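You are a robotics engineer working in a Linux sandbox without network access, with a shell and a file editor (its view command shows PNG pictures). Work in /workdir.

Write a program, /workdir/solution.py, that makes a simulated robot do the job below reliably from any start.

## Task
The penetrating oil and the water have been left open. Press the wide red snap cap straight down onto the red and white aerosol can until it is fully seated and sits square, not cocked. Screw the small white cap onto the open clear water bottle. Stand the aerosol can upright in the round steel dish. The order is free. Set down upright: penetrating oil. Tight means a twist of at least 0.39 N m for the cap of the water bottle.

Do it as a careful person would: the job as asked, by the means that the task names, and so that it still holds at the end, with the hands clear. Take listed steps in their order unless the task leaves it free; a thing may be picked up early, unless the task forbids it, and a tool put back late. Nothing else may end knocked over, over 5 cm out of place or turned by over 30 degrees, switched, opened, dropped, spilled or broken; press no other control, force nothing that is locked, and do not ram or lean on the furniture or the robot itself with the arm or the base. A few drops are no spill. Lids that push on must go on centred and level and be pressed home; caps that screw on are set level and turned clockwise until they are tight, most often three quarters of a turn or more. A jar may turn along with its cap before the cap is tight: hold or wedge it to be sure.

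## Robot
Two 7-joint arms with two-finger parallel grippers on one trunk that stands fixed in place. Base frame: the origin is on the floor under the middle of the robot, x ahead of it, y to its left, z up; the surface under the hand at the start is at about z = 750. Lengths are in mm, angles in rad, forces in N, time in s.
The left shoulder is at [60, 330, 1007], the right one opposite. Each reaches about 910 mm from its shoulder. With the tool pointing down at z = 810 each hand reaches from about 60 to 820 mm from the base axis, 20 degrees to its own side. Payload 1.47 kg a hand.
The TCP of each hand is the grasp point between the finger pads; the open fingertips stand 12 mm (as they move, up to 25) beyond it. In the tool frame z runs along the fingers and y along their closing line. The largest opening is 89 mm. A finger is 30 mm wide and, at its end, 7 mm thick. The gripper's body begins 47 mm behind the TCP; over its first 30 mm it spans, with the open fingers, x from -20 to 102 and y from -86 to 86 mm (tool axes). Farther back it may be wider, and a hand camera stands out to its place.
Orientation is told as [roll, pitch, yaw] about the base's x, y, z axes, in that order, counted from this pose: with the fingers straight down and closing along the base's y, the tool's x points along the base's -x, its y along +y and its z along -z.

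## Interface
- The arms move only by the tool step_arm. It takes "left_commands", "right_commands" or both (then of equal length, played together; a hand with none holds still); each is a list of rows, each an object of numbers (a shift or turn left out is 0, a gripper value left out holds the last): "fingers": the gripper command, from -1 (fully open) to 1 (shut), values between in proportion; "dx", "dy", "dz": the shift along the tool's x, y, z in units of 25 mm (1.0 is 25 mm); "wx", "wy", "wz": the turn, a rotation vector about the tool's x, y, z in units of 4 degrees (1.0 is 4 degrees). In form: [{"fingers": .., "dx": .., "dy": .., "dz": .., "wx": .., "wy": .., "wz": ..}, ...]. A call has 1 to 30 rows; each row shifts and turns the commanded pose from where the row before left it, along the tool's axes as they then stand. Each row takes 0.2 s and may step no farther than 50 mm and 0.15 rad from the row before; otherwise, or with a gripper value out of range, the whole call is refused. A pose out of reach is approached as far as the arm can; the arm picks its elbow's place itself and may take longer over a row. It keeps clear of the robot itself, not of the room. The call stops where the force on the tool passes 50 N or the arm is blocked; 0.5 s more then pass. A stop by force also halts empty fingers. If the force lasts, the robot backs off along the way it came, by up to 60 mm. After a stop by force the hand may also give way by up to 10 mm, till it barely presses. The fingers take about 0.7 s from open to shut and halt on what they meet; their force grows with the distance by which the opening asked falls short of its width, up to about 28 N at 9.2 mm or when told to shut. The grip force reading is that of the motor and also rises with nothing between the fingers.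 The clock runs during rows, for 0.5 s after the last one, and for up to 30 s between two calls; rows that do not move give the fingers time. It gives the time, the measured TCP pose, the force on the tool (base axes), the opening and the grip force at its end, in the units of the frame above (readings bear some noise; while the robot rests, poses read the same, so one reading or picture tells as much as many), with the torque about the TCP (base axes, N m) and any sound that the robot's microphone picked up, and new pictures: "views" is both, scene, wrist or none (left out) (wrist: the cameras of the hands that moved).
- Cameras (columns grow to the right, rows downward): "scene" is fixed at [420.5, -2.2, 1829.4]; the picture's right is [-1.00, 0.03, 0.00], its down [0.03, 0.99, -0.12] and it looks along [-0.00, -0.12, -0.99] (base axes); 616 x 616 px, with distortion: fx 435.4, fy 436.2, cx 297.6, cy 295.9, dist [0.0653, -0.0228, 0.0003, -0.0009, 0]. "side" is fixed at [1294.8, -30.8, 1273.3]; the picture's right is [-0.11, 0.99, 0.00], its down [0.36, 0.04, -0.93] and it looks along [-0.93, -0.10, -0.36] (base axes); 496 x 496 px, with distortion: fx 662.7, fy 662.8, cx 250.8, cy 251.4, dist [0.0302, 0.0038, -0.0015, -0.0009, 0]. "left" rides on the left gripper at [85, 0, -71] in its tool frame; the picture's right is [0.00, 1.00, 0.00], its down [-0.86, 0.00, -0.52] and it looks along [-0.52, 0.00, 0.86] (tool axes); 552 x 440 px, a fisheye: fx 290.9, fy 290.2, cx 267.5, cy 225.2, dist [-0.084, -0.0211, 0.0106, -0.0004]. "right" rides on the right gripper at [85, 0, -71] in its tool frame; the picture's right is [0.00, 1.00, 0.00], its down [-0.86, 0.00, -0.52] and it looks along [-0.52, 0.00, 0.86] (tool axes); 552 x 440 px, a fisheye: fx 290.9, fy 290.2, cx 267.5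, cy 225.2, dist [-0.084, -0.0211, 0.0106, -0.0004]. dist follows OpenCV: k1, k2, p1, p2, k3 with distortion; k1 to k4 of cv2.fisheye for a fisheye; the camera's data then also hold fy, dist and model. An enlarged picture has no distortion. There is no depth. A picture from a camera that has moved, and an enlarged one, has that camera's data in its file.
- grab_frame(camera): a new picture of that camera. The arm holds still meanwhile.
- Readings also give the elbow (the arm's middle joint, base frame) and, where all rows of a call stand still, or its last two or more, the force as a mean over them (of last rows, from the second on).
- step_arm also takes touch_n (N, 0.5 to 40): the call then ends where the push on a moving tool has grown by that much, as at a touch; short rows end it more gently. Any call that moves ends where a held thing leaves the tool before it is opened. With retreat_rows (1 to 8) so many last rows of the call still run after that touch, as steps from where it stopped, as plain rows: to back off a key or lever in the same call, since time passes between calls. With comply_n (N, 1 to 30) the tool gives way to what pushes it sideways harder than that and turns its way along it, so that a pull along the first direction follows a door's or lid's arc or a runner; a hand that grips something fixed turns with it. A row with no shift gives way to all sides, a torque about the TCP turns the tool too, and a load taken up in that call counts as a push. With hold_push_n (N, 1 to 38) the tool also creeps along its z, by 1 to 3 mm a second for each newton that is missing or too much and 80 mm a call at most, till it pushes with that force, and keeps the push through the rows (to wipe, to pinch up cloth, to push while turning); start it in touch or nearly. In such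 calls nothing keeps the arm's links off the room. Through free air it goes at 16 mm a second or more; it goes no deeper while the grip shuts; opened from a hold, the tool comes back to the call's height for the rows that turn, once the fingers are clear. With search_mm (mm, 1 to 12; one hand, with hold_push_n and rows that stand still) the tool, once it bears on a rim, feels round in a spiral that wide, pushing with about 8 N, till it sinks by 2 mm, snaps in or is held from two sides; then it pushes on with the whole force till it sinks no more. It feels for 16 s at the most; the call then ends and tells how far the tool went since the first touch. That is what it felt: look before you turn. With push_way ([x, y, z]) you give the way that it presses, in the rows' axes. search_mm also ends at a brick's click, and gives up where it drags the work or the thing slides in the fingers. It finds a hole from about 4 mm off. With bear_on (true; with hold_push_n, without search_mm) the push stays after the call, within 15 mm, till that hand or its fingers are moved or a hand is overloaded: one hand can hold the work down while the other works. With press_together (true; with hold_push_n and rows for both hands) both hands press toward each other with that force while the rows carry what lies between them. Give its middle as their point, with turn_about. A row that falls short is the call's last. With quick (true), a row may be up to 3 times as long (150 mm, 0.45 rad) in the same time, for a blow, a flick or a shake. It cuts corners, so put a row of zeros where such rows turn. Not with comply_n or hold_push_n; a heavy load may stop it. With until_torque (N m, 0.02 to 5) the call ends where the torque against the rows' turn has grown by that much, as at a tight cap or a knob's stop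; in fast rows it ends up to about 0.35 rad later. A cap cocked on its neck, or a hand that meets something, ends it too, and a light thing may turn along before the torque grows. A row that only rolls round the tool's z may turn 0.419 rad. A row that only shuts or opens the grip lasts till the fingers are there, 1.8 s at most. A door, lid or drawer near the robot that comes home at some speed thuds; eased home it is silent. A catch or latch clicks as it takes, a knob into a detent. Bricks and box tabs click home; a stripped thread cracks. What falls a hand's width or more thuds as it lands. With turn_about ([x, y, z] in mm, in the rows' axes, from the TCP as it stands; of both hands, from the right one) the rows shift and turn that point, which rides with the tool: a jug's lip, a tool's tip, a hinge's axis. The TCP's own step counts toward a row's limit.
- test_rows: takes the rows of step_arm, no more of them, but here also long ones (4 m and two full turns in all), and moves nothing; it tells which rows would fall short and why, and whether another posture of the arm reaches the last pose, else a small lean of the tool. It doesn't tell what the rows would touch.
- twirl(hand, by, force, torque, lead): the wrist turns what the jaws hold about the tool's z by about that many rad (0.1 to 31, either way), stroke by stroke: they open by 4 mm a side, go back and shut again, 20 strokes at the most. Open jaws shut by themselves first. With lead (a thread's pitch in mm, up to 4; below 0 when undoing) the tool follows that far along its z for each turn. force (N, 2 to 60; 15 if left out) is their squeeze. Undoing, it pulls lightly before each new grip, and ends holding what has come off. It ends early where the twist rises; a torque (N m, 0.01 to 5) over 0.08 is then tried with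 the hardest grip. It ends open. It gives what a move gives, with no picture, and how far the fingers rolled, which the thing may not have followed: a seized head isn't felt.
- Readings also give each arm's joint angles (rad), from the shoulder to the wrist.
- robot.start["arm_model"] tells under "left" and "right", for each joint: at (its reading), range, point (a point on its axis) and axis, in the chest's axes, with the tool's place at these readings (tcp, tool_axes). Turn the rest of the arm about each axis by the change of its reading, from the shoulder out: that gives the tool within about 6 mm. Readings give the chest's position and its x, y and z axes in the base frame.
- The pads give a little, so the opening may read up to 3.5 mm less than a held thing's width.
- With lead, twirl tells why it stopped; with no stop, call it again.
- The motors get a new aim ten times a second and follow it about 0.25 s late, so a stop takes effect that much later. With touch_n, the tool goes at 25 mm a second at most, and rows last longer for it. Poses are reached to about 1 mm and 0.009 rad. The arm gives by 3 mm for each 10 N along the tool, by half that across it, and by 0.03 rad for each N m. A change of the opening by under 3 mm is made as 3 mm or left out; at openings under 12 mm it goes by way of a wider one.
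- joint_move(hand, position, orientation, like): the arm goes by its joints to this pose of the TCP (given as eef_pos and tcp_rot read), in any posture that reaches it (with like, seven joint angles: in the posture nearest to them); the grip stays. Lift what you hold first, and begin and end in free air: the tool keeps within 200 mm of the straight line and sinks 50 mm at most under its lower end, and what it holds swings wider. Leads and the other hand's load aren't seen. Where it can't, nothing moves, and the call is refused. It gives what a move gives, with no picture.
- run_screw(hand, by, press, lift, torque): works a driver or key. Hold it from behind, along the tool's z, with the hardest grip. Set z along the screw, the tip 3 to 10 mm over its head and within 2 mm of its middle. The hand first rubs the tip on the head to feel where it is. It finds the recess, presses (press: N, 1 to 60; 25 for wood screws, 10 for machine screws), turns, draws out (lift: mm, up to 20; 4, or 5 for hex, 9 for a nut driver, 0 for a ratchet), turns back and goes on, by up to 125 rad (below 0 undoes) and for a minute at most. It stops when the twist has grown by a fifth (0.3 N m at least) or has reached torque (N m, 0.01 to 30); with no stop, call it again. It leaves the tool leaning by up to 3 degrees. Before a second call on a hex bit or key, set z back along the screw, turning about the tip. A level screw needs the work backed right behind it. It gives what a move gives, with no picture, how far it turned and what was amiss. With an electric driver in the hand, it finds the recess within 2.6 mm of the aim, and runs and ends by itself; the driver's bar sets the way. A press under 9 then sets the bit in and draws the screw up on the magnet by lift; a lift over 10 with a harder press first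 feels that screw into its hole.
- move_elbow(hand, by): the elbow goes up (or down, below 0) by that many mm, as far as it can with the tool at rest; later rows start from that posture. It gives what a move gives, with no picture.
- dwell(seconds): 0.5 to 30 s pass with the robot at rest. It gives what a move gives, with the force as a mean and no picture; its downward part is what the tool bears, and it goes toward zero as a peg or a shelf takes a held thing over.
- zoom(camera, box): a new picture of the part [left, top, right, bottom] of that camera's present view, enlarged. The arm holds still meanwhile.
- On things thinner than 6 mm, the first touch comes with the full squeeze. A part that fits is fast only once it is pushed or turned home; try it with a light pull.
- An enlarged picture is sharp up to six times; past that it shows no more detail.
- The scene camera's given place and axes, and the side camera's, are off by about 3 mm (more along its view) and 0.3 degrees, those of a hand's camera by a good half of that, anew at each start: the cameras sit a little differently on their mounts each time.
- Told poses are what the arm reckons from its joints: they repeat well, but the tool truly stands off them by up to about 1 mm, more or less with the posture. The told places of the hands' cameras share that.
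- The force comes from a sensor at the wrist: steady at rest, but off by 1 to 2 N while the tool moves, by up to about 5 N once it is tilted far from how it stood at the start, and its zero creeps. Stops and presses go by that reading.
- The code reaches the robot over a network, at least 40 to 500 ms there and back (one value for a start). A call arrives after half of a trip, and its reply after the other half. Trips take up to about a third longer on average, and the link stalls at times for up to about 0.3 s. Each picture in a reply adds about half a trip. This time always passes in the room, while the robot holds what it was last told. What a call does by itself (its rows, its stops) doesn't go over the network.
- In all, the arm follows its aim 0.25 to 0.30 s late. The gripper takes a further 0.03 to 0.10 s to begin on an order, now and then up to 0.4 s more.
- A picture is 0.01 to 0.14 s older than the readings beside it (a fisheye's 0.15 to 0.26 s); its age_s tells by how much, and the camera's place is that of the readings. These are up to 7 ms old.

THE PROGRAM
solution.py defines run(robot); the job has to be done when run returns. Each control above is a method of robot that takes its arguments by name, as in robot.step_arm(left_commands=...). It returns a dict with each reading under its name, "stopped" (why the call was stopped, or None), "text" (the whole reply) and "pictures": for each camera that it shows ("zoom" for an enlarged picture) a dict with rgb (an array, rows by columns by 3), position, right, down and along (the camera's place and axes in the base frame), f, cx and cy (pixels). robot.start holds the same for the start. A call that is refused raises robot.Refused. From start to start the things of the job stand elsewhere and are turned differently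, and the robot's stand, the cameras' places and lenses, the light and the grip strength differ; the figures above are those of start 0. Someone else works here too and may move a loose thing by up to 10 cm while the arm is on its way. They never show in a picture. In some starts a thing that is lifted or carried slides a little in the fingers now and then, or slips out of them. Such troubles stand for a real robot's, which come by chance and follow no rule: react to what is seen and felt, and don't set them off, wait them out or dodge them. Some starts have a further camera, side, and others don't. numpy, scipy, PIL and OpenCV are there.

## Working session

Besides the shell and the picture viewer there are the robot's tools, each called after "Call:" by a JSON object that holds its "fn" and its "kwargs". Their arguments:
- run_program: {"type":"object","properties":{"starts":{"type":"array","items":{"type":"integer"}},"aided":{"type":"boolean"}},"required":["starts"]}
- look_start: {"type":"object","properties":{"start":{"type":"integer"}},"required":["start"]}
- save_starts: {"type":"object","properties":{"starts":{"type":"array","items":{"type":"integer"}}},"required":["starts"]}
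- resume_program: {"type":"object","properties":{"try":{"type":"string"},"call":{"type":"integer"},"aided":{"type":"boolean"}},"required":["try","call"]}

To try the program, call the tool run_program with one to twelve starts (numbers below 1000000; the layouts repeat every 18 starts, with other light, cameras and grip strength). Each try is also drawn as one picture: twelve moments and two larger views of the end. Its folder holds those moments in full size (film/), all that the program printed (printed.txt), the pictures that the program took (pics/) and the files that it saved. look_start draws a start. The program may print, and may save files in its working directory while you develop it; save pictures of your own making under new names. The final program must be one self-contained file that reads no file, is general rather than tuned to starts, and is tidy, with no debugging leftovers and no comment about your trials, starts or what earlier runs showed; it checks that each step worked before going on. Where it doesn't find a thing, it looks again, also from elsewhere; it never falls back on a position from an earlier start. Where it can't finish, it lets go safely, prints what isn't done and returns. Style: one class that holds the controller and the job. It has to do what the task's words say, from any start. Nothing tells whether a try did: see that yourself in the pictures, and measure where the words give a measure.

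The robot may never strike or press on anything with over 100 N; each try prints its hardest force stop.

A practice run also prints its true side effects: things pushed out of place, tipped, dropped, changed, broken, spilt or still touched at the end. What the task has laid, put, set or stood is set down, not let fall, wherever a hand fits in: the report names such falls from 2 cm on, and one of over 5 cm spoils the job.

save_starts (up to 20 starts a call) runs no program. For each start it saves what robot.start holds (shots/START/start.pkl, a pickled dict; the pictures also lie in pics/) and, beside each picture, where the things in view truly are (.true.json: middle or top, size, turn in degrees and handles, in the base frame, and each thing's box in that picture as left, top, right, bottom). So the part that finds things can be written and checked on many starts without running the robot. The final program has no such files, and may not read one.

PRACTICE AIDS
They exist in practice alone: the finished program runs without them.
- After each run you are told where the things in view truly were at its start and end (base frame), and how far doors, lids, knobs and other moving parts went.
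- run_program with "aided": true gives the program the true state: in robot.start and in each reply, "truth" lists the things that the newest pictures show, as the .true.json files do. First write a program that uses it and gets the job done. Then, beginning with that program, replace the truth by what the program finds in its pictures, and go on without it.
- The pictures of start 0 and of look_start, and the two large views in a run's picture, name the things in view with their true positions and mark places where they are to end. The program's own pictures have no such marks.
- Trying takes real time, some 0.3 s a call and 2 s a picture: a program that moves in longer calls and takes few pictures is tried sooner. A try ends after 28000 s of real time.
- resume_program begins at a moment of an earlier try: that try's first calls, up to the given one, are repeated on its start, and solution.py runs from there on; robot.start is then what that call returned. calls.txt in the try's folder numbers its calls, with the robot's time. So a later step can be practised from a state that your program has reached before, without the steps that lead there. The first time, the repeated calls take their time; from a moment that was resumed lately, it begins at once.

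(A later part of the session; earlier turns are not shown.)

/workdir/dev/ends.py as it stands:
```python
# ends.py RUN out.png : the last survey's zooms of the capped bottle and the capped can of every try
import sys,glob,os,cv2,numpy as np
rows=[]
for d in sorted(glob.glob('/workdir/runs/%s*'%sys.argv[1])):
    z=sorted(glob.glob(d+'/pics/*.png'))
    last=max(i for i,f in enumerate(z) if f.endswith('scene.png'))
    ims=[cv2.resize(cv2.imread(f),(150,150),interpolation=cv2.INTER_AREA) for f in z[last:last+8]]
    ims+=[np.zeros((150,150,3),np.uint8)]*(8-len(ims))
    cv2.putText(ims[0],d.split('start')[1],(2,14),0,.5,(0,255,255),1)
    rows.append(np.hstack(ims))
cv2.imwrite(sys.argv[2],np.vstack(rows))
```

Call:
{"fn": "run_program", "kwargs": {"starts": [270,271,272,273,274,275,276,277,278,279,280,281]}}

```text
start 270: the program ran to its end; ended at 307 s after 188 calls; force stops 0; side effects: none; picture: runs/048_start270/film.png
truly, at the start (base frame, mm): penetrating oil can middle [791.0, -176.0, 831.0], turned 106.0 degrees; bottle of water middle [397.0, 17.0, 844.0], turned 19.0 degrees; nipple dish top [392.0, -219.0, 764.0], turned -41.0 degrees; steel parts dish middle [392.0, -219.0, 771.0], turned -41.0 degrees; lid middle [620.0, -140.0, 773.0], turned -90.0 degrees; spanner middle [635.0, -300.0, 754.0], turned -78.0 degrees; cap of the water bottle middle [560.0, -20.0, 758.0], turned -90.0 degrees; spoke nipple middle [675.0, 306.0, 878.0], turned 32.0 degrees; spoke nipple middle [694.0, 276.0, 878.0], turned 31.0 degrees; spoke nipple middle [663.0, 340.0, 876.0], turned 37.0 degrees; spoke nipple middle [719.0, 250.0, 875.0], turned 34.0 degrees; spoke nipple middle [658.0, 374.0, 870.0], turned 27.0 degrees
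truly, at the end (base frame, mm): penetrating oil can middle [394.0, -219.0, 845.0], turned 99.0 degrees; bottle of water middle [397.0, 17.0, 844.0], turned 18.0 degrees; nipple dish top [392.0, -219.0, 764.0], turned -41.0 degrees; lid middle [394.0, -219.0, 917.0], turned -80.0 degrees
truly, parts that move: spoke 4 anticlockwise of the valve hole turns from 0 (shut) to 25 (open) degrees: -0 at the start, -0 to -0 on the way, -0 at the end; spoke 5 anticlockwise of the valve hole turns from 0 (shut) to 25 (open) degrees: 0 at the start, 0 to 0 on the way, 0 at the end; spoke 2 anticlockwise of the valve hole turns from 0 (shut) to 25 (open) degrees: -0 at the start, -0 to -0 on the way, -0 at the end; spoke 3 anticlockwise of the valve hole turns from 0 (shut) to 25 (open) degrees: -0 at the start, -0 to -0 on the way, -0 at the end; kitchen scale tare button slides from 0 (shut) to 2 (open) mm: -0 at the start, -0 to -0 on the way, -0 at the end; spoke 6 anticlockwise of the valve hole turns from 0 (shut) to 25 (open) degrees: -0 at the start, -0 to -0 on the way, -0 at the end; spoke 8 anticlockwise of the valve hole turns from 0 (shut) to 25 (open) degrees: 0 at the start, 0 to 0 on the way, 0 at the end; spoke 7 anticlockwise of the valve hole turns from 0 (shut) to 25 (open) degrees: 0 at the start, 0 to 0 on the way, 0 at the end

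start 271: the program ran to its end; ended at 227 s after 155 calls; force stops 0; side effects: none; picture: runs/048_start271/film.png
truly, at the start (base frame, mm): penetrating oil can middle [531.0, 33.0, 831.0], turned 2.0 degrees; bottle of water middle [512.0, 126.0, 844.0], turned 126.0 degrees; nipple dish top [451.0, -148.0, 764.0], turned 172.0 degrees; steel parts dish middle [451.0, -148.0, 771.0], turned 172.0 degrees
truly, at the end (base frame, mm): penetrating oil can middle [452.0, -147.0, 845.0], turned 2.0 degrees; bottle of water middle [512.0, 128.0, 844.0], turned 127.0 degrees; nipple dish top [451.0, -148.0, 764.0], turned 172.0 degrees
truly, parts that move: spoke 2 anticlockwise of the valve hole turns from 0 (shut) to 25 (open) degrees: -0 at the start, -0 to -0 on the way, -0 at the end; spoke 12 anticlockwise of the valve hole turns from 0 (shut) to 25 (open) degrees: 0 at the start, 0 to 0 on the way, 0 at the end

start 272: the program ran to its end; ended at 333 s after 200 calls; force stops 0; side effects: none; picture: runs/048_start272/film.png
truly, at the start (base frame, mm): penetrating oil can middle [758.0, -50.0, 831.0], turned -77.0 degrees; bottle of water middle [532.0, 188.0, 844.0], turned -23.0 degrees; nipple dish top [470.0, -75.0, 764.0], turned 20.0 degrees; steel parts dish middle [470.0, -75.0, 771.0], turned 20.0 degrees; lid middle [720.0, -140.0, 773.0], turned -90.0 degrees; cap of the water bottle middle [660.0, -20.0, 758.0], turned -90.0 degrees
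truly, at the end (base frame, mm): penetrating oil can middle [470.0, -76.0, 845.0], turned -40.0 degrees; bottle of water middle [533.0, 188.0, 844.0], turned -25.0 degrees; nipple dish top [470.0, -75.0, 764.0], turned 20.0 degrees; cap of the water bottle middle [533.0, 188.0, 934.0], turned 6.0 degrees
truly, parts that move: spoke 5 anticlockwise of the valve hole turns from 0 (shut) to 25 (open) degrees: 0 at the start, 0 to 0 on the way, 0 at the end; spoke 3 anticlockwise of the valve hole turns from 0 (shut) to 25 (open) degrees: -0 at the start, -0 to -0 on the way, -0 at the end; spoke 6 anticlockwise of the valve hole turns from 0 (shut) to 25 (open) degrees: -0 at the start, -0 to -0 on the way, -0 at the end; spoke 4 anticlockwise of the valve hole turns from 0 (shut) to 25 (open) degrees: -0 at the start, -0 to -0 on the way, -0 at the end; spoke 7 anticlockwise of the valve hole turns from 0 (shut) to 25 (open) degrees: 0 at the start, 0 to 0 on the way, 0 at the end; spoke 2 anticlockwise of the valve hole turns from 0 (shut) to 25 (open) degrees: -0 at the start, -0 to -0 on the way, -0 at the end; spoke 8 anticlockwise of the valve hole turns from 0 (shut) to 25 (open) degrees: 0 at the start, 0 to 0 on the way, 0 at the end; spoke 9 anticlockwise of the valve hole turns from 0 (shut) to 25 (open) degrees: 0 at the start, 0 to 0 on the way, 0 at the end
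it found no way there; nothing moved
the right hand was stopped in row 5 (right hand): the arm was blocked (hand on the other arm); the commanded pose is now the measured one

start 273: the program ran to its end; ended at 293 s after 188 calls; force stops 0; side effects: none; picture: runs/048_start273/film.png
truly, at the start (base frame, mm): penetrating oil can middle [809.0, -124.0, 831.0], turned -120.0 degrees; bottle of water middle [284.0, 55.0, 844.0], turned 173.0 degrees; nipple dish top [370.0, -229.0, 764.0], turned -8.0 degrees; spoke nipple middle [575.0, 306.0, 878.0], turned 32.0 degrees; spoke nipple middle [619.0, 250.0, 875.0], turned 34.0 degrees; steel parts dish middle [370.0, -229.0, 771.0], turned -8.0 degrees; spoke nipple middle [648.0, 231.0, 870.0], turned 22.0 degrees; cap of the water bottle middle [460.0, -20.0, 758.0], turned -90.0 degrees; spoke nipple middle [680.0, 218.0, 863.0], turned 40.0 degrees; lid middle [520.0, -140.0, 773.0], turned -90.0 degrees; spoke 6 anticlockwise of the valve hole middle [656.0, 309.0, 867.0], turned to -0.0 degrees (shut 0.0, open 25.0)
truly, at the end (base frame, mm): penetrating oil can middle [372.0, -231.0, 845.0], turned -128.0 degrees; bottle of water middle [286.0, 55.0, 844.0], turned 172.0 degrees; nipple dish top [370.0, -229.0, 764.0], turned -8.0 degrees; lid middle [372.0, -231.0, 917.0], turned -38.0 degrees; spoke nipple middle [575.0, 306.0, 878.0], turned 32.0 degrees; kitchen scale tare button middle [544.0, -575.0, 769.0], slid to -0.0 (shut 0.0, open 2.0); spoke 2 anticlockwise of the valve hole middle [627.0, 383.0, 862.0], turned to -0.0 degrees (shut 0.0, open 25.0); spoke 4 anticlockwise of the valve hole middle [628.0, 367.0, 867.0], turned to -0.0 degrees (shut 0.0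, open 25.0)
truly, parts that move: spoke 6 anticlockwise of the valve hole turns from 0 (shut) to 25 (open) degrees: -0 at the start, -0 to -0 on the way, -0 at the end; kitchen scale tare button slides from 0 (shut) to 2 (open) mm: -0 at the start, -0 to -0 on the way, -0 at the end; spoke 4 anticlockwise of the valve hole turns from 0 (shut) to 25 (open) degrees: -0 at the start, -0 to -0 on the way, -0 at the end; spoke 8 anticlockwise of the valve hole turns from 0 (shut) to 25 (open) degrees: 0 at the start, 0 to 0 on the way, 0 at the end; spoke 5 anticlockwise of the valve hole turns from 0 (shut) to 25 (open) degrees: 0 at the start, 0 to 0 on the way, 0 at the end; spoke 2 anticlockwise of the valve hole turns from 0 (shut) to 25 (open) degrees: -0 at the start, -0 to -0 on the way, -0 at the end; spoke 3 anticlockwise of the valve hole turns from 0 (shut) to 25 (open) degrees: -0 at the start, -0 to -0 on the way, -0 at the end; spoke 7 anticlockwise of the valve hole turns from 0 (shut) to 25 (open) degrees: 0 at the start, 0 to 0 on the way, 0 at the end

start 274: the program ran to its end; ended at 278 s after 180 calls; force stops 0; side effects: none; picture: runs/048_start274/film.png
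truly, at the start (base frame, mm): penetrating oil can middle [589.0, -41.0, 831.0], turned -105.0 degrees; bottle of water middle [471.0, 49.0, 844.0], turned -47.0 degrees; nipple dish top [506.0, -216.0, 764.0], turned 109.0 degrees; cap of the water bottle middle [660.0, -20.0, 758.0], turned -90.0 degrees; steel parts dish middle [506.0, -216.0, 771.0], turned 109.0 degrees
truly, at the end (base frame, mm): penetrating oil can middle [507.0, -210.0, 845.0], turned -110.0 degrees; bottle of water middle [470.0, 49.0, 844.0], turned -49.0 degrees; nipple dish top [506.0, -216.0, 764.0], turned 109.0 degrees; lid middle [507.0, -210.0, 917.0], turned -93.0 degrees
truly, parts that move: kitchen scale tare button slides from 0 (shut) to 2 (open) mm: -0 at the start, -0 to -0 on the way, -0 at the end; spoke 6 anticlockwise of the valve hole turns from 0 (shut) to 25 (open) degrees: -0 at the start, -0 to -0 on the way, -0 at the end; spoke 8 anticlockwise of the valve hole turns from 0 (shut) to 25 (open) degrees: 0 at the start, 0 to 0 on the way, 0 at the end; spoke 10 anticlockwise of the valve hole turns from 0 (shut) to 25 (open) degrees: 0 at the start, 0 to 0 on the way, 0 at the end; spoke 12 anticlockwise of the valve hole turns from 0 (shut) to 25 (open) degrees: 0 at the start, 0 to 0 on the way, 0 at the end; spoke 4 anticlockwise of the valve hole turns from 0 (shut) to 25 (open) degrees: -0 at the start, -0 to -0 on the way, -0 at the end; spoke 2 anticlockwise of the valve hole turns from 0 (shut) to 25 (open) degrees: -0 at the start, -0 to -0 on the way, -0 at the end
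no way is open for the next step

start 275: the program ran to its end; ended at 304 s after 209 calls; force stops 0; side effects: none; picture: runs/048_start275/film.png
truly, at the start (base frame, mm): penetrating oil can middle [732.0, -64.0, 831.0], turned 156.0 degrees; bottle of water middle [448.0, 85.0, 844.0], turned -24.0 degrees; nipple dish top [441.0, -163.0, 764.0], turned 27.0 degrees; steel parts dish middle [441.0, -163.0, 771.0], turned 27.0 degrees; cap of the water bottle middle [560.0, 30.0, 758.0], turned -90.0 degrees; lid middle [620.0, -90.0, 773.0], turned -90.0 degrees
truly, at the end (base frame, mm): penetrating oil can middle [441.0, -164.0, 845.0], turned 169.0 degrees; bottle of water middle [448.0, 84.0, 844.0], turned -26.0 degrees; nipple dish top [441.0, -163.0, 764.0], turned 27.0 degrees; lid middle [441.0, -164.0, 917.0], turned -84.0 degrees
truly, parts that move: spoke 4 anticlockwise of the valve hole turns from 0 (shut) to 25 (open) degrees: -0 at the start, -0 to -0 on the way, -0 at the end; spoke 2 anticlockwise of the valve hole turns from 0 (shut) to 25 (open) degrees: -0 at the start, -0 to -0 on the way, -0 at the end; spoke 5 anticlockwise of the valve hole turns from 0 (shut) to 25 (open) degrees: 0 at the start, 0 to 0 on the way, 0 at the end; spoke 6 anticlockwise of the valve hole turns from 0 (shut) to 25 (open) degrees: -0 at the start, -0 to -0 on the way, -0 at the end; spoke 8 anticlockwise of the valve hole turns from 0 (shut) to 25 (open) degrees: 0 at the start, 0 to 0 on the way, 0 at the end; spoke 9 anticlockwise of the valve hole turns from 0 (shut) to 25 (open) degrees: 0 at the start, 0 to 0 on the way, 0 at the end; kitchen scale tare button slides from 0 (shut) to 2 (open) mm: -0 at the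 start, -0 to -0 on the way, -0 at the end; spoke 7 anticlockwise of the valve hole turns from 0 (shut) to 25 (open) degrees: 0 at the start, 0 to 0 on the way, 0 at the end
the right hand fell short of its aim

start 276: the program ran to its end; ended at 325 s after 184 calls; force stops 0; side effects: none; picture: runs/048_start276/film.png
truly, at the start (base frame, mm): penetrating oil can middle [883.0, -157.0, 831.0], turned 155.0 degrees; bottle of water middle [532.0, 182.0, 844.0], turned 103.0 degrees; nipple dish top [428.0, 42.0, 764.0], turned -80.0 degrees; steel parts dish middle [428.0, 42.0, 771.0], turned -80.0 degrees
truly, at the end (base frame, mm): penetrating oil can middle [429.0, 42.0, 845.0], turned 158.0 degrees; bottle of water middle [532.0, 184.0, 844.0], turned 102.0 degrees; nipple dish top [428.0, 42.0, 764.0], turned -80.0 degrees; cap of the water bottle middle [532.0, 184.0, 934.0], turned 7.0 degrees
truly, parts that move: kitchen scale tare button slides from 0 (shut) to 2 (open) mm: -0 at the start, -0 to -0 on the way, -0 at the end; spoke 5 anticlockwise of the valve hole turns from 0 (shut) to 25 (open) degrees: 0 at the start, 0 to 0 on the way, 0 at the end; spoke 6 anticlockwise of the valve hole turns from 0 (shut) to 25 (open) degrees: -0 at the start, -0 to -0 on the way, -0 at the end; spoke 3 anticlockwise of the valve hole turns from 0 (shut) to 25 (open) degrees: -0 at the start, -0 to -0 on the way, -0 at the end; spoke 4 anticlockwise of the valve hole turns from 0 (shut) to 25 (open) degrees: -0 at the start, -0 to -0 on the way, -0 at the end; spoke 8 anticlockwise of the valve hole turns from 0 (shut) to 25 (open) degrees: 0 at the start, 0 to 0 on the way, 0 at the end; spoke 7 anticlockwise of the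 valve hole turns from 0 (shut) to 25 (open) degrees: 0 at the start, 0 to 0 on the way, 0 at the end; spoke 2 anticlockwise of the valve hole turns from 0 (shut) to 25 (open) degrees: -0 at the start, -0 to -0 on the way, -0 at the end

start 277: the program ran to its end; ended at 280 s after 186 calls; force stops 0; side effects: none; picture: runs/048_start277/film.png
truly, at the start (base frame, mm): penetrating oil can middle [783.0, -49.0, 831.0], turned -25.0 degrees; bottle of water middle [557.0, 134.0, 844.0], turned -136.0 degrees; nipple dish top [474.0, -142.0, 764.0], turned -26.0 degrees; steel parts dish middle [474.0, -142.0, 771.0], turned -26.0 degrees; cap of the water bottle middle [610.0, -20.0, 758.0], turned -90.0 degrees
truly, at the end (base frame, mm): penetrating oil can middle [476.0, -141.0, 845.0], turned -63.0 degrees; bottle of water middle [557.0, 137.0, 844.0], turned -136.0 degrees; nipple dish top [474.0, -142.0, 764.0], turned -26.0 degrees
truly, parts that move: kitchen scale tare button slides from 0 (shut) to 2 (open) mm: -0 at the start, -0 to -0 on the way, -0 at the end; spoke 5 anticlockwise of the valve hole turns from 0 (shut) to 25 (open) degrees: 0 at the start, 0 to 0 on the way, 0 at the end; spoke 6 anticlockwise of the valve hole turns from 0 (shut) to 25 (open) degrees: -0 at the start, -0 to -0 on the way, -0 at the end; spoke 3 anticlockwise of the valve hole turns from 0 (shut) to 25 (open) degrees: -0 at the start, -0 to -0 on the way, -0 at the end; spoke 4 anticlockwise of the valve hole turns from 0 (shut) to 25 (open) degrees: -0 at the start, -0 to -0 on the way, -0 at the end; spoke 8 anticlockwise of the valve hole turns from 0 (shut) to 25 (open) degrees: 0 at the start, 0 to 0 on the way, 0 at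 the end; spoke 7 anticlockwise of the valve hole turns from 0 (shut) to 25 (open) degrees: 0 at the start, 0 to 0 on the way, 0 at the end; spoke 9 anticlockwise of the valve hole turns from 0 (shut) to 25 (open) degrees: 0 at the start, 0 to 0 on the way, 0 at the end

start 278: the program ran to its end; ended at 333 s after 213 calls; force stops 0; side effects: none; picture: runs/048_start278/film.png
truly, at the start (base frame, mm): penetrating oil can middle [774.0, 21.0, 831.0], turned -49.0 degrees; bottle of water middle [416.0, 151.0, 844.0], turned 93.0 degrees; nipple dish top [333.0, -133.0, 764.0], turned 59.0 degrees; steel parts dish middle [333.0, -133.0, 771.0], turned 59.0 degrees; spoke 6 anticlockwise of the valve hole middle [656.0, 409.0, 867.0], turned to -0.0 degrees (shut 0.0, open 25.0); cap of the water bottle middle [460.0, 80.0, 758.0], turned -90.0 degrees; spoke 8 anticlockwise of the valve hole middle [669.0, 399.0, 868.0], turned to 0.0 degrees (shut 0.0, open 25.0); lid middle [520.0, -40.0, 773.0], turned -90.0 degrees; spoke 7 anticlockwise of the valve hole middle [665.0, 392.0, 842.0], turned to 0.0 degrees (shut 0.0, open 25.0); spoke 5 anticlockwise of the valve hole middle [624.0, 442.0, 842.0], turned to 0.0 degrees (shut 0.0, open 25.0); spoke 4 anticlockwise of the valve hole middle [628.0, 467.0, 867.0], turned to -0.0 degrees (shut 0.0, open 25.0); spoke 3 anticlockwise of the valve hole middle [621.0, 458.0, 842.0], turned to -0.0 degrees (shut 0.0, open 25.0); spoke 9 anticlockwise of the valve hole middle [678.0, 384.0, 836.0], turned to 0.0 degrees (shut 0.0, open 25.0); spoke 2 anticlockwise of the valve hole middle [627.0, 483.0, 862.0], turned to -0.0 degrees (shut 0.0, open 25.0); spanner middle [535.0, -200.0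, 754.0], turned -78.0 degrees; spoke 10 anticlockwise of the valve hole middle [728.0, 383.0, 850.0], turned to 0.0 degrees (shut 0.0, open 25.0)
truly, at the end (base frame, mm): penetrating oil can middle [335.0, -133.0, 845.0], turned -48.0 degrees; bottle of water middle [416.0, 151.0, 844.0], turned 93.0 degrees; nipple dish top [333.0, -133.0, 764.0], turned 59.0 degrees; spoke 4 anticlockwise of the valve hole middle [628.0, 467.0, 867.0], turned to -0.0 degrees (shut 0.0, open 25.0); spoke 2 anticlockwise of the valve hole middle [627.0, 483.0, 862.0], turned to -0.0 degrees (shut 0.0, open 25.0); cap of the water bottle middle [416.0, 151.0, 934.0], turned 1.0 degrees; spoke 3 anticlockwise of the valve hole middle [621.0, 458.0, 842.0], turned to -0.0 degrees (shut 0.0, open 25.0); kitchen scale tare button middle [544.0, -475.0, 769.0], slid to -0.0 (shut 0.0, open 2.0); spoke 5 anticlockwise of the valve hole middle [624.0, 442.0, 842.0], turned to 0.0 degrees (shut 0.0, open 25.0); lid middle [335.0, -133.0, 917.0], turned -72.0 degrees; spoke 1 anticlockwise of the valve hole middle [633.0, 519.0, 825.0], turned to -0.0 degrees (shut 0.0, open 25.0)
truly, parts that move: spoke 6 anticlockwise of the valve hole turns from 0 (shut) to 25 (open) degrees: -0 at the start, -0 to -0 on the way, -0 at the end; spoke 8 anticlockwise of the valve hole turns from 0 (shut) to 25 (open) degrees: 0 at the start, 0 to 0 on the way, 0 at the end; spoke 7 anticlockwise of the valve hole turns from 0 (shut) to 25 (open) degrees: 0 at the start, 0 to 0 on the way, 0 at the end; spoke 5 anticlockwise of the valve hole turns from 0 (shut) to 25 (open) degrees: 0 at the start, 0 to 0 on the way, 0 at the end; spoke 4 anticlockwise of the valve hole turns from 0 (shut) to 25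 (open) degrees: -0 at the start, -0 to -0 on the way, -0 at the end; spoke 3 anticlockwise of the valve hole turns from 0 (shut) to 25 (open) degrees: -0 at the start, -0 to -0 on the way, -0 at the end; spoke 9 anticlockwise of the valve hole turns from 0 (shut) to 25 (open) degrees: 0 at the start, 0 to 0 on the way, 0 at the end; spoke 2 anticlockwise of the valve hole turns from 0 (shut) to 25 (open) degrees: -0 at the start, -0 to -0 on the way, -0 at the end

start 279: the program ran to its end; ended at 315 s after 186 calls; force stops 0; side effects: none; picture: runs/048_start279/film.png
truly, at the start (base frame, mm): penetrating oil can middle [737.0, -120.0, 831.0], turned -124.0 degrees; bottle of water middle [423.0, 86.0, 844.0], turned -169.0 degrees; nipple dish top [442.0, -209.0, 764.0], turned -77.0 degrees; steel parts dish middle [442.0, -209.0, 771.0], turned -77.0 degrees; lid middle [620.0, -90.0, 773.0], turned -90.0 degrees
truly, at the end (base frame, mm): penetrating oil can middle [444.0, -208.0, 845.0], turned -130.0 degrees; bottle of water middle [422.0, 86.0, 844.0], turned -170.0 degrees; nipple dish top [442.0, -209.0, 764.0], turned -77.0 degrees; lid middle [444.0, -208.0, 917.0], turned -97.0 degrees
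truly, parts that move: spoke 4 anticlockwise of the valve hole turns from 0 (shut) to 25 (open) degrees: -0 at the start, -0 to -0 on the way, -0 at the end; spoke 2 anticlockwise of the valve hole turns from 0 (shut) to 25 (open) degrees: -0 at the start, -0 to -0 on the way, -0 at the end; spoke 3 anticlockwise of the valve hole turns from 0 (shut) to 25 (open) degrees: -0 at the start, -0 to -0 on the way, -0 at the end; spoke 5 anticlockwise of the valve hole turns from 0 (shut) to 25 (open) degrees: 0 at the start, 0 to 0 on the way, 0 at the end; spoke 6 anticlockwise of the valve hole turns from 0 (shut) to 25 (open) degrees: -0 at the start, -0 to -0 on the way, -0 at the end; kitchen scale tare button slides from 0 (shut) to 2 (open) mm: -0 at the start, -0 to -0 on the way, -0 at the end; spoke 8 anticlockwise of the valve hole turns from 0 (shut) to 25 (open) degrees: 0 at the start, 0 to 0 on the way, 0 at the end; spoke 7 anticlockwise of the valve hole turns from 0 (shut) to 25 (open) degrees: 0 at the start, 0 to 0 on the way, 0 at the end

start 280: the program ran to its end; ended at 453 s after 276 calls; force stops 0; side effects: none; picture: runs/048_start280/film.png
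truly, at the start (base frame, mm): penetrating oil can middle [720.0, -146.0, 831.0], turned -133.0 degrees; bottle of water middle [313.0, 194.0, 844.0], turned 143.0 degrees; nipple dish top [299.0, -78.0, 764.0], turned 32.0 degrees; steel parts dish middle [299.0, -78.0, 771.0], turned 32.0 degrees; cap of the water bottle middle [460.0, -20.0, 758.0], turned -90.0 degrees; spoke nipple middle [563.0, 340.0, 876.0], turned 37.0 degrees; lid middle [520.0, -140.0, 773.0], turned -90.0 degrees; spoke nipple middle [558.0, 374.0, 870.0], turned 27.0 degrees; spoke 6 anticlockwise of the valve hole middle [656.0, 309.0, 867.0], turned to -0.0 degrees (shut 0.0, open 25.0); spoke 8 anticlockwise of the valve hole middle [669.0, 299.0, 868.0], turned to 0.0 degrees (shut 0.0, open 25.0); spoke nipple middle [561.0, 409.0, 863.0], turned 42.0 degrees; spanner middle [535.0, -300.0, 754.0], turned -78.0 degrees; spoke 5 anticlockwise of the valve hole middle [624.0, 342.0, 842.0], turned to 0.0 degrees (shut 0.0, open 25.0); spoke 7 anticlockwise of the valve hole middle [665.0, 292.0, 842.0], turned to 0.0 degrees (shut 0.0, open 25.0); spoke 4 anticlockwise of the valve hole middle [628.0, 367.0, 867.0], turned to -0.0 degrees (shut 0.0, open 25.0); spoke 3 anticlockwise of the valve hole middle [621.0, 358.0, 842.0], turned to -0.0 degrees (shut 0.0, open 25.0)
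truly, at the end (base frame, mm): penetrating oil can middle [303.0, -79.0, 845.0], turned 165.0 degrees; bottle of water middle [313.0, 194.0, 844.0], turned 142.0 degrees; nipple dish top [299.0, -78.0, 764.0], turned 32.0 degrees; cap of the water bottle middle [313.0, 194.0, 934.0], turned 11.0 degrees; spoke nipple middle [561.0, 409.0, 863.0], turned 42.0 degrees; spoke nipple middle [558.0, 374.0, 870.0], turned 27.0 degrees; spoke nipple middle [572.0, 442.0, 853.0], turned 23.0 degrees; spoke nipple middle [563.0, 340.0, 876.0], turned 37.0 degrees; kitchen scale tare button middle [544.0, -575.0, 769.0], slid to -0.0 (shut 0.0, open 2.0); spoke 2 anticlockwise of the valve hole middle [627.0, 383.0, 862.0], turned to -0.0 degrees (shut 0.0, open 25.0); spoke 4 anticlockwise of the valve hole middle [628.0, 367.0, 867.0], turned to -0.0 degrees (shut 0.0, open 25.0)
truly, parts that move: spoke 6 anticlockwise of the valve hole turns from 0 (shut) to 25 (open) degrees: -0 at the start, -0 to -0 on the way, -0 at the end; spoke 8 anticlockwise of the valve hole turns from 0 (shut) to 25 (open) degrees: 0 at the start, 0 to 0 on the way, 0 at the end; spoke 5 anticlockwise of the valve hole turns from 0 (shut) to 25 (open) degrees: 0 at the start, 0 to 0 on the way, 0 at the end; spoke 7 anticlockwise of the valve hole turns from 0 (shut) to 25 (open) degrees: 0 at the start, 0 to 0 on the way, 0 at the end; spoke 4 anticlockwise of the valve hole turns from 0 (shut) to 25 (open) degrees: -0 at the start, -0 to -0 on the way, -0 at the end; spoke 3 anticlockwise of the valve hole turns from 0 (shut) to 25 (open) degrees: -0 at the start, -0 to -0 on the way, -0 at the end; kitchen scale tare button slides from 0 (shut) to 2 (open) mm: -0 at the start, -0 to -0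 on the way, -0 at the end; spoke 9 anticlockwise of the valve hole turns from 0 (shut) to 25 (open) degrees: 0 at the start, 0 to 0 on the way, 0 at the end
the right hand was stopped in row 9 (right hand): the held thing left the tool; the commanded pose is now the measured one
the right hand does not hold the capped can

start 281: the program ran to its end; ended at 458 s after 227 calls; force stops 0; side effects: spanner was pushed out of place; picture: runs/048_start281/film.png
truly, at the start (base frame, mm): penetrating oil can middle [779.0, -39.0, 831.0], turned 14.0 degrees; bottle of water middle [542.0, 105.0, 844.0], turned 101.0 degrees; nipple dish top [422.0, -72.0, 764.0], turned -118.0 degrees; steel parts dish middle [422.0, -72.0, 771.0], turned -118.0 degrees; lid middle [670.0, -40.0, 773.0], turned -90.0 degrees; spanner middle [685.0, -200.0, 754.0], turned -78.0 degrees; cap of the water bottle middle [610.0, 80.0, 758.0], turned -90.0 degrees
truly, at the end (base frame, mm): penetrating oil can middle [424.0, -73.0, 845.0], turned -7.0 degrees; bottle of water middle [542.0, 105.0, 844.0], turned 98.0 degrees; nipple dish top [422.0, -72.0, 764.0], turned -118.0 degrees
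truly, parts that move: kitchen scale tare button slides from 0 (shut) to 2 (open) mm: -0 at the start, -0 to -0 on the way, -0 at the end; spoke 7 anticlockwise of the valve hole turns from 0 (shut) to 25 (open) degrees: 0 at the start, 0 to 0 on the way, 0 at the end; degreaser spray trigger turns from 0 (shut) to 20 (open) degrees: -0 at the start, -0 to -0 on the way, -0 at the end; spoke 4 anticlockwise of the valve hole turns from 0 (shut) to 25 (open) degrees: -0 at the start, -0 to -0 on the way, -0 at the end; spoke 2 anticlockwise of the valve hole turns from 0 (shut) to 25 (open) degrees: -0 at the start, -0 to -0 on the way, -0 at the end; spoke 5 anticlockwise of the valve hole turns from 0 (shut) to 25 (open) degrees: 0 at the start, 0 to 0 on the way, 0 at the end; spoke 3 anticlockwise of the valve hole turns from 0 (shut) to 25 (open) degrees: -0 at the start, -0 to -0 on the way, -0 at the end; spoke 6 anticlockwise of the valve hole turns from 0 (shut) to 25 (open) degrees: -0 at the start, -0 to -0 on the way, -0 at the end
the right hand was stopped in row 5 (right hand): the held thing left the tool; the commanded pose is now the measured one
the right hand does not hold the cap
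```

```bash
cd /workdir; python3 dev/ends.py 048 /tmp/ends.png; ls runs/048_start281 runs/048_start281/film; cat runs/048_start281/calls.txt | cut -c1-170 | head -120
```

```text
runs/048_start281:
calls.txt
film
film.png
pics
printed.txt
solution.py

runs/048_start281/film:
00_0s.png
01_21s.png
02_47s.png
03_83s.png
04_102s.png
05_132s.png
06_166s.png
07_197s.png
08_238s.png
09_308s.png
10_393s.png
11_458s.png
1 2.3 s joint_move
2 4.2 s joint_move
3 6.1 s joint_move
4 7.9 s joint_move
5 10.1 s joint_move
6 12.1 s joint_move
7 13.9 s joint_move
8 15.9 s joint_move
9 16.2 s grab_frame
10 17.8 s zoom
11 18.9 s zoom
12 20.6 s zoom
13 21.2 s zoom
14 21.8 s zoom
15 23.9 s zoom
16 24.9 s zoom
17 27.2 s zoom
18 36.1 s zoom
19 36.8 s zoom
20 37.5 s zoom
21 40.3 s step_arm
22 41.8 s joint_move
23 44.4 s joint_move
24 47.1 s joint_move
25 49.3 s step_arm
26 56.4 s step_arm
27 56.8 s grab_frame
28 58.4 s step_arm
29 60.9 s step_arm
30 62.5 s step_arm
31 68.8 s step_arm
32 75.7 s step_arm
33 82.8 s step_arm
34 85.0 s step_arm
35 87.0 s step_arm
36 88.8 s step_arm
37 90.8 s step_arm
38 93.0 s joint_move
39 95.1 s joint_move
40 96.3 s joint_move
41 96.7 s grab_frame
42 98.3 s zoom
43 99.4 s zoom
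44 101.1 s zoom
45 101.7 s zoom
46 102.3 s zoom
47 104.4 s zoom
48 105.7 s zoom
49 107.8 s zoom
50 116.1 s zoom
51 116.7 s zoom
52 117.3 s zoom
53 119.2 s step_arm
54 120.8 s joint_move
55 122.7 s joint_move
56 125.2 s joint_move
57 127.4 s step_arm
58 132.4 s step_arm
59 132.8 s grab_frame
60 134.4 s step_arm
61 138.1 s step_arm
62 140.2 s step_arm
63 145.4 s step_arm
64 145.8 s grab_frame
65 147.7 s step_arm
66 148.9 s step_arm
67 152.8 s step_arm
68 153.2 s grab_frame
69 154.9 s step_arm
70 156.5 s step_arm
71 158.1 s step_arm
72 159.7 s step_arm
73 161.2 s step_arm
74 162.8 s step_arm
75 164.4 s step_arm
76 166.0 s step_arm
77 167.5 s step_arm
78 169.0 s step_arm
79 170.6 s step_arm
80 172.1 s step_arm
81 173.7 s step_arm
82 175.3 s step_arm
83 176.7 s step_arm
84 178.4 s step_arm
85 180.5 s step_arm
86 182.7 s joint_move
87 184.7 s joint_move
88 186.7 s joint_move
89 187.1 s grab_frame
90 188.6 s zoom
91 189.7 s zoom
92 191.2 s zoom
93 191.8 s zoom
94 192.4 s zoom
95 194.6 s zoom
96 197.2 s zoom
97 199.4 s step_arm
98 200.9 s joint_move
99 203.1 s joint_move
100 205.4 s joint_move
101 206.8 s step_arm
102 207.2 s grab_frame
103 208.8 s step_arm
104 215.3 s step_arm
105 216.9 s step_arm
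106 223.1 s step_arm
107 224.4 s step_arm
108 226.0 s step_arm
109 227.7 s step_arm
110 229.4 s step_arm
111 232.3 s joint_move
112 233.9 s joint_move
113 235.9 s joint_move
114 237.7 s joint_move
115 238.1 s grab_frame
116 239.6 s zoom
117 240.7 s zoom
118 242.2 s zoom
119 242.9 s zoom
120 243.5 s zoom
```

View /workdir/runs/048_start281/film.png

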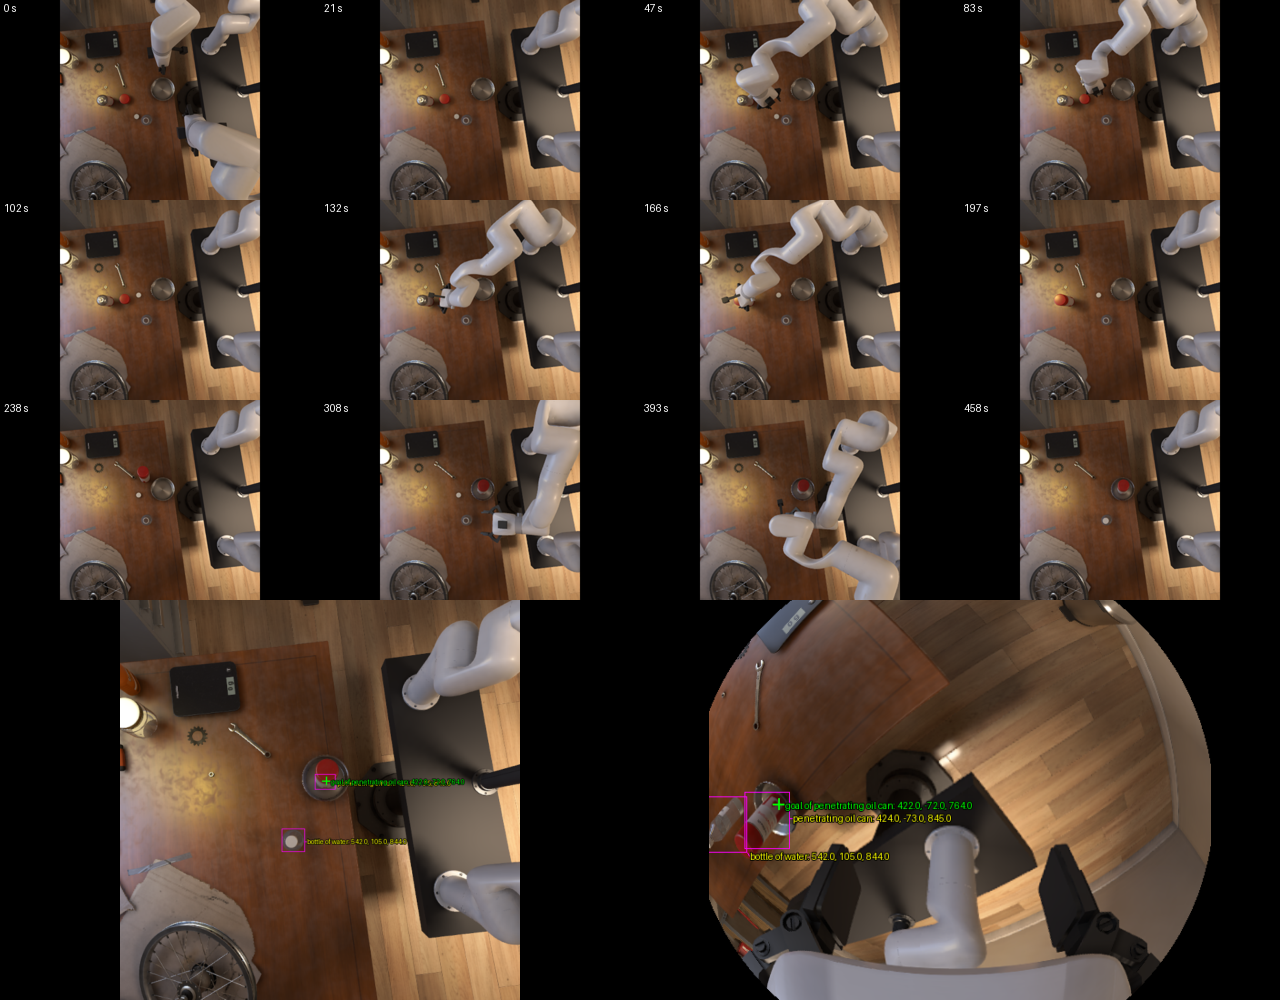

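View /tmp/ends.png

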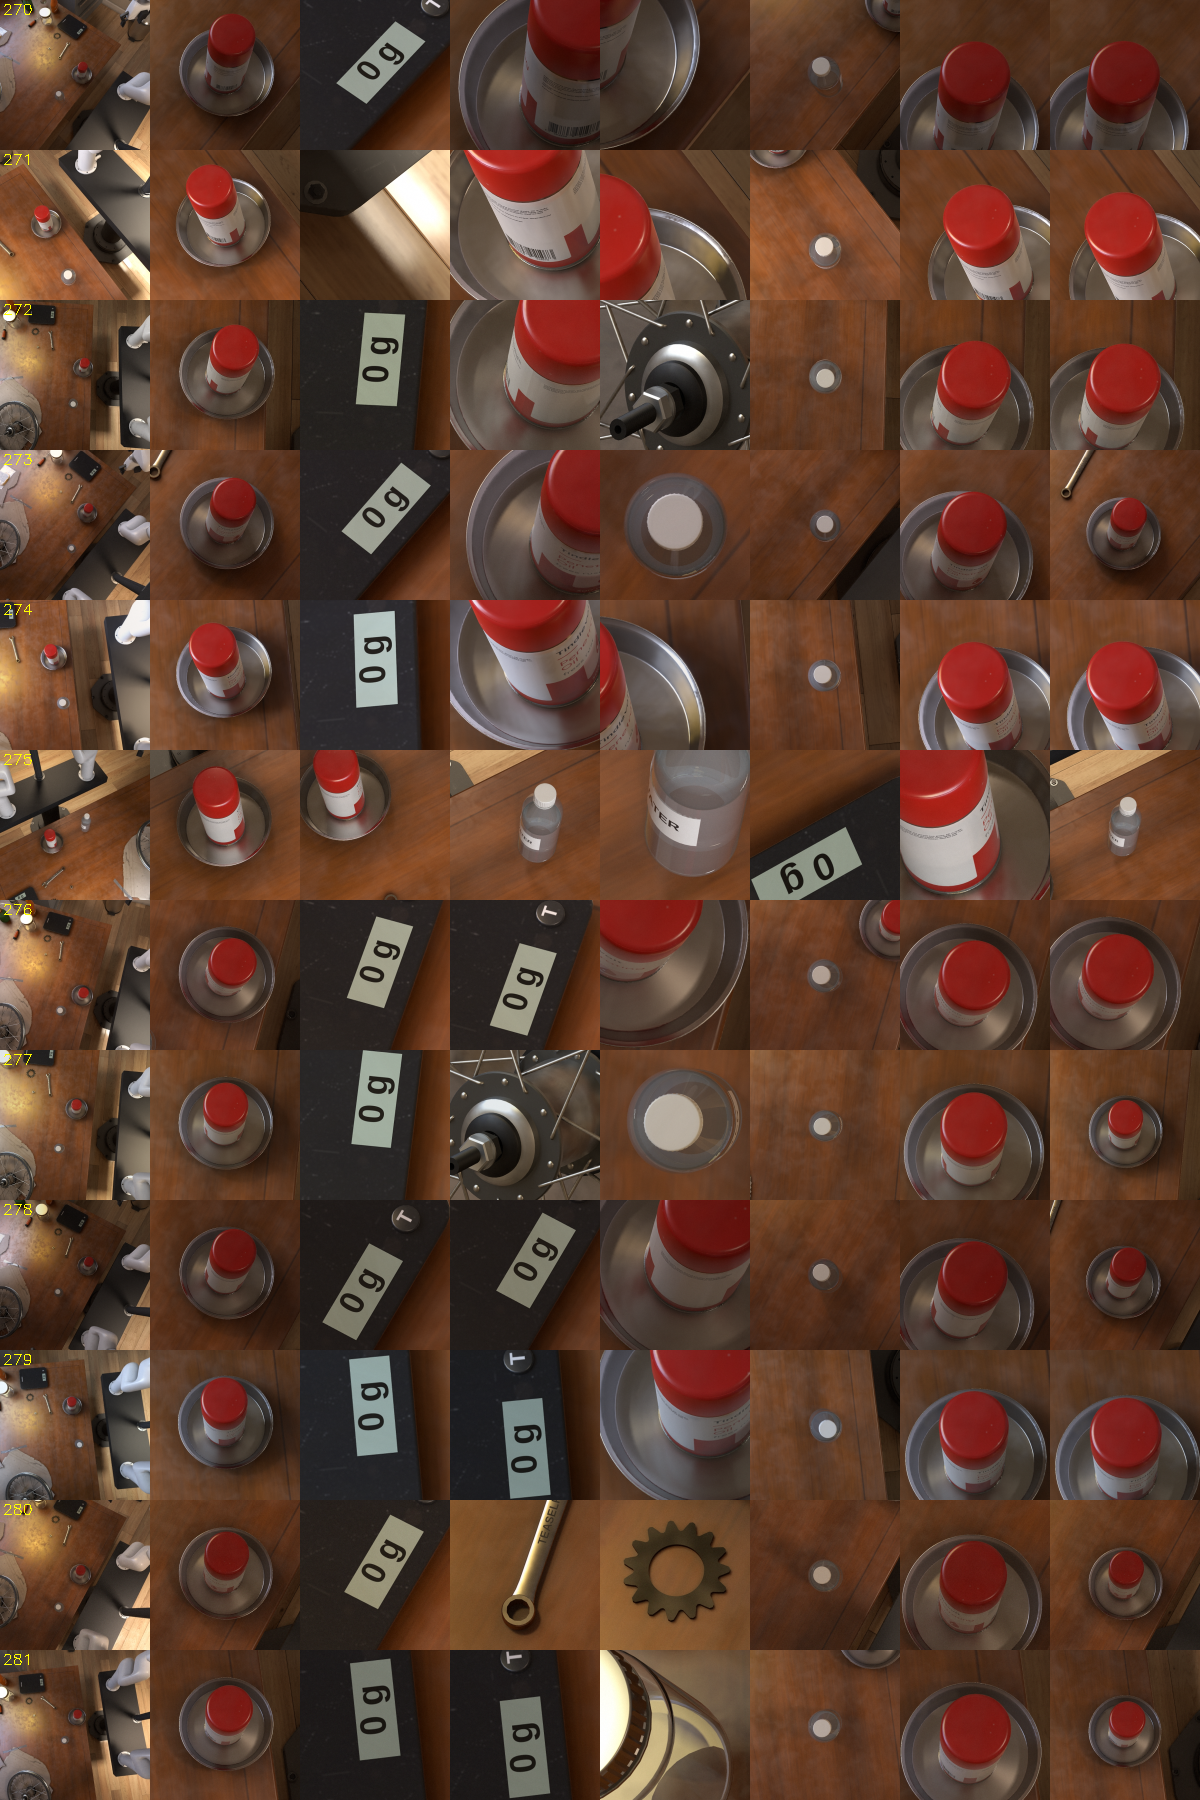

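```bash
cd /workdir; cat dev/shim.py; sed -n 1,140p dev/wrap.py; cat dev/lg.sh; ls runs/048_start281/pics | head -60 | tr '\n' ' '
```

```text
import sys; sys.path.insert(0,'/workdir/dev')
import wrap
def run(robot): wrap.go(robot)
# development wrapper: logging and (optionally) true state in place of vision
import sys,copy,pickle,time,traceback,builtins,numpy as np
from types import SimpleNamespace as NS
import job
from job import Job,TABLE,UP,HANDS
from base import proj
np.set_printoptions(precision=2,suppress=True,linewidth=190)
NAMES={'penetrating oil can':'can','lid':'lid','cap of the water bottle':'cap','bottle of water':'bottle','steel parts dish':'dish'}
class Spy:
    def __init__(s,robot):
        s.robot=robot; s.Refused=robot.Refused; s.T={}; s.f=open('log.txt','w'); s.n=0; s.clock=0; s.last=None
        s.start=robot.start
        s.resumed='left' not in (s.start.get('pictures') or {}) or 'right' not in s.start['pictures'] or 'arm_model' not in s.start
        if s.resumed:
            s.log('resumed',sorted(s.start))
            if 'left_eef_pos' not in s.start: s.start=robot.dwell(seconds=0.5)
            st=pickle.load(open('/workdir/shots/0/start.pkl','rb')); s.start=dict(st,**{k:v for k,v in s.start.items() if k!='pictures'})
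        s.take(s.start)
    def log(s,*a): print(*a,file=s.f,flush=True)
    def take(s,r):
        for t in r.get('truth',[]):
            n=NAMES.get(t['name'])
            if n:
                o=s.T.get(n)
                if o and (np.linalg.norm(np.subtract(o['centre'],t['centre']))>0.5 or o['tilt']!=t['tilt']): s.log('        ~',n,[int(v) for v in t['centre']],t['tilt'],int(t['yaw']))
                s.T[n]=t
    def __getattr__(s,name):
        fn=getattr(s.robot,name)
        def call(**k):
            s.n+=1; r=fn(**k); 
            who=[f.name for f in traceback.extract_stack()[:-1] if f.filename.endswith('job.py')][2:]
            if 'clock' in r:
                h=k.get('hand') or ('left' if 'left_commands' in k else 'right'); s.clock=r['clock']
                s.log(f"{s.n} [{r['clock']:.1f}]",'/'.join(who[-3:]),h[0],r[h+'_eef_pos'],'F',r[h+'_ft_force'],'Mz',r[h+'_moment'][2],'w',r[h+'_width'],r[h+'_finger_force'],(r['stopped'] or '')[:110],r.get('heard') or '')
            s.take(r); return r
        return call
class Dev(Job):
    def __init__(s,spy):
        s.spy=spy; s.samples=[]; Job.__init__(s,spy)
    def calibrate(s,hand,pic):
        if s.spy.n or not s.spy.resumed: Job.calibrate(s,hand,pic)
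    def keep(s,kind,name,pic,**k):
        s.samples.append(dict(kind=kind,name=name,pic=pic,truth=dict(s.spy.T),**copy.deepcopy(k)))
    def err(s,name,t):
        T=s.spy.T.get(name.split()[-1] if name!='capped can' else 'can')
        return T and np.subtract(t.centre,T['centre']).round(1).tolist()
    def travel(s,hand,posture,pose=None):
        Job.travel(s,hand,posture,pose); d=np.abs(s.joints(hand)-posture).max()
        if d>0.1: s.spy.log('   posture off',posture,s.joints(hand))
    def choose(s,*a,**k):
        p=Job.choose(s,*a,**k)
        return p
    def fetch(s,p):
        s.spy.log('   V fetch',p.name,p.hand,'%.1f'%p.cost,np.degrees(p.path[2,3:]).round(),'>',np.degrees(p.path[7,3:]).round(),p.path[2,:2].round(),'>',p.path[7,:2].round(),'lift %d'%(p.path[4,2]-p.path[2,2])); Job.fetch(s,p)
    def zoom(s,*a):
        s.lastzoom=Job.zoom(s,*a); return s.lastzoom
    def scan(s,pic,name,*a,**k):
        t=Job.scan(s,pic,name,*a,**k)
        if pic is getattr(s,'lastzoom',None) and t and t[0].score>job.SEEN[name]-.1: s.keep('zoom',name,pic,found=t[0])
        return t
    def find(s,camera,name,leans=(),seat=0.):
        t=Job.find(s,camera,name,leans,seat)
        s.spy.log('   V find',camera,name,'perched' if seat else 'lying' if leans else '','%.2f'%t.score,*((t.centre.round(),s.err(name,t)) if t.score else ())); return t
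    def survey(s):
        Job.survey(s); s.keep('scene',None,s.pictures['scene'])
        s.spy.log('   V survey',' '.join('%s(%d,%d)%.2f%s'%(n,*t.centre[:2],getattr(t,'score',0),t.axis.round(1).tolist() if t.axis[2]<.9 else '') for n,t in s.things.items()))
    def inspect(s,hand,name):
        try: t=Job.inspect(s,hand,name)
        except RuntimeError: s.keep('hand',name,s.pictures[hand],tool=s.tool(hand),found=None,known=s.things[name]); raise
        s.keep('hand',name,s.pictures[hand],tool=s.tool(hand),found=t)
        s.spy.log('   V inspect',hand,name,'%.2f'%t.score,'err',s.err(name,t),'miss',t.centre-s.things[name].centre,'mount',s.mounts[hand].centre,'#%d'%(len(s.samples)-1)); return t
    def inspect_held(s,hand,name,guess):
        t=Job.inspect_held(s,hand,name,guess); x,R=s.tool(hand)
        s.keep('held',name,s.lastzoom if name=='cap' else s.pictures[hand],width=s.now[hand+'_width'],tool=(x,R),guess=guess,found=t)
        s.spy.log('   V held',name,'%.2f'%t.score,'err',s.err(name,t),'slid',(t.centre-guess.centre)@R,'#%d'%(len(s.samples)-1)); return t
    def inspect_neck(s,hand):
        t=Job.inspect_neck(s,hand); s.keep('neck','bottle',s.lastzoom,tool=s.tool(hand),found=t)
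        s.spy.log('   V neck %.2f'%t.score,'err',s.err('bottle',t),'miss',t.centre-s.things['bottle'].centre,'#%d'%(len(s.samples)-1)); return t
    def stroke(s,*a):
        t=Job.stroke(s,*a); s.spy.log('   V stroke %.0f deg %.2f'%(np.degrees(s.turned),t)); return t
def go(robot,cls=Dev):
    spy=Spy(robot); job.print=lambda *a:(spy.log('!!',*a),print(f'[{spy.clock:.0f}]',*a)); J=None
    try: J=cls(spy); J.run()
    except SystemExit as e: print(e)
    except Exception: spy.log(traceback.format_exc()); print(traceback.format_exc()[-600:])
    if J: pickle.dump(J.samples,open('samples.pkl','wb'))
class Flip(Dev):
    """turn things upside down, then (optionally) go on with the job"""
    job=True; names=('lid','cap')
    def run(s):
        for name in s.names:
            s.spy.log('=== flip',name)
            for k in range(5):
                s.take_stock(); t=s.things.get(name)
                if not t: break
                if t.axis[2]<-.9: break
                if k==0 or t.axis[2]>.9: t.axis=-t.axis
                if not s.attempt(lambda: s.carry(s.plan_stand_up(name))) and k: continue
        s.spy.log('=== flipped')
        if s.job: Dev.run(s)
class Stale(Dev):
    """as if someone had moved one thing after each survey: each thing once"""
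    def survey(s):
        Dev.survey(s)
        if not hasattr(s,'todo'):
            s.todo=['bottle','cap','lid','can','capped can','dish']; s.rs=np.random.default_rng(int(abs(s.spy.start['left_eef_pos'][0])*10))
        steps=[f.__name__ for f in s.undone()]
        if not steps: return
        ok={'close_bottle':('bottle','cap'),'close_can':('lid','can'),'stand_can':('capped can','dish')}
        s.armed=ok
    def fake(s,*names):
        for n in names:
            if n in s.todo and n in s.things:
                s.todo.remove(n); a=s.rs.uniform(0,6.28); d=s.rs.choice((15,22,30,50,70,100))
                s.things[n].centre=s.things[n].centre+d*np.array([np.cos(a),np.sin(a),0]); job.print('stale',n,d,'at',int(np.degrees(a))); return
    def close_bottle(s):
        s.fake(*s.rs.permutation(('bottle','cap')).tolist()); Dev.close_bottle(s)
    def close_can(s):
        s.fake(*s.rs.permutation(('lid','can')).tolist()); Dev.close_can(s)
    def stand_can(s):
        if s.far(s.things['capped can'].centre,'dish')<260: s.fake(*s.rs.permutation(('capped can','dish')).tolist())
        Dev.stand_can(s)
#!/bin/bash
# lg.sh RUNDIR-suffix [grep-pattern] : short log without travel noise
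grep -v "travel/jump\|V find\|plan plan_\|withdraw/" /workdir/runs/$1/log.txt | sed 's/\/move\/step//; s/\/fingers\/step/.f/; s/ Mz [-0-9.]*//; s/  */ /g; s/mount \[[^]]*\]//' | cut -c1-${W:-135}
000_left.json 000_left.png 000_right.json 000_right.png 000_scene.json 000_scene.png 000_side.json 000_side.png 011_scene.json 011_scene.png 012_zoom.json 012_zoom.png 013_zoom.json 013_zoom.png 014_zoom.json 014_zoom.png 015_zoom.json 015_zoom.png 017_zoom.json 017_zoom.png 018_zoom.json 018_zoom.png 019_zoom.json 019_zoom.png 020_zoom.json 020_zoom.png 022_zoom.json 022_zoom.png 024_zoom.json 024_zoom.png 025_zoom.json 025_zoom.png 035_right.json 035_right.png 055_scene.json 055_scene.png 056_zoom.json 056_zoom.png 057_zoom.json 057_zoom.png 058_zoom.json 058_zoom.png 059_zoom.json 059_zoom.png 060_zoom.json 060_zoom.png 062_zoom.json 062_zoom.png 063_zoom.json 063_zoom.png 064_zoom.json 064_zoom.png 066_zoom.json 066_zoom.png 068_zoom.json 068_zoom.png 069_zoom.json 069_zoom.png 078_right.json 078_right.png 
```

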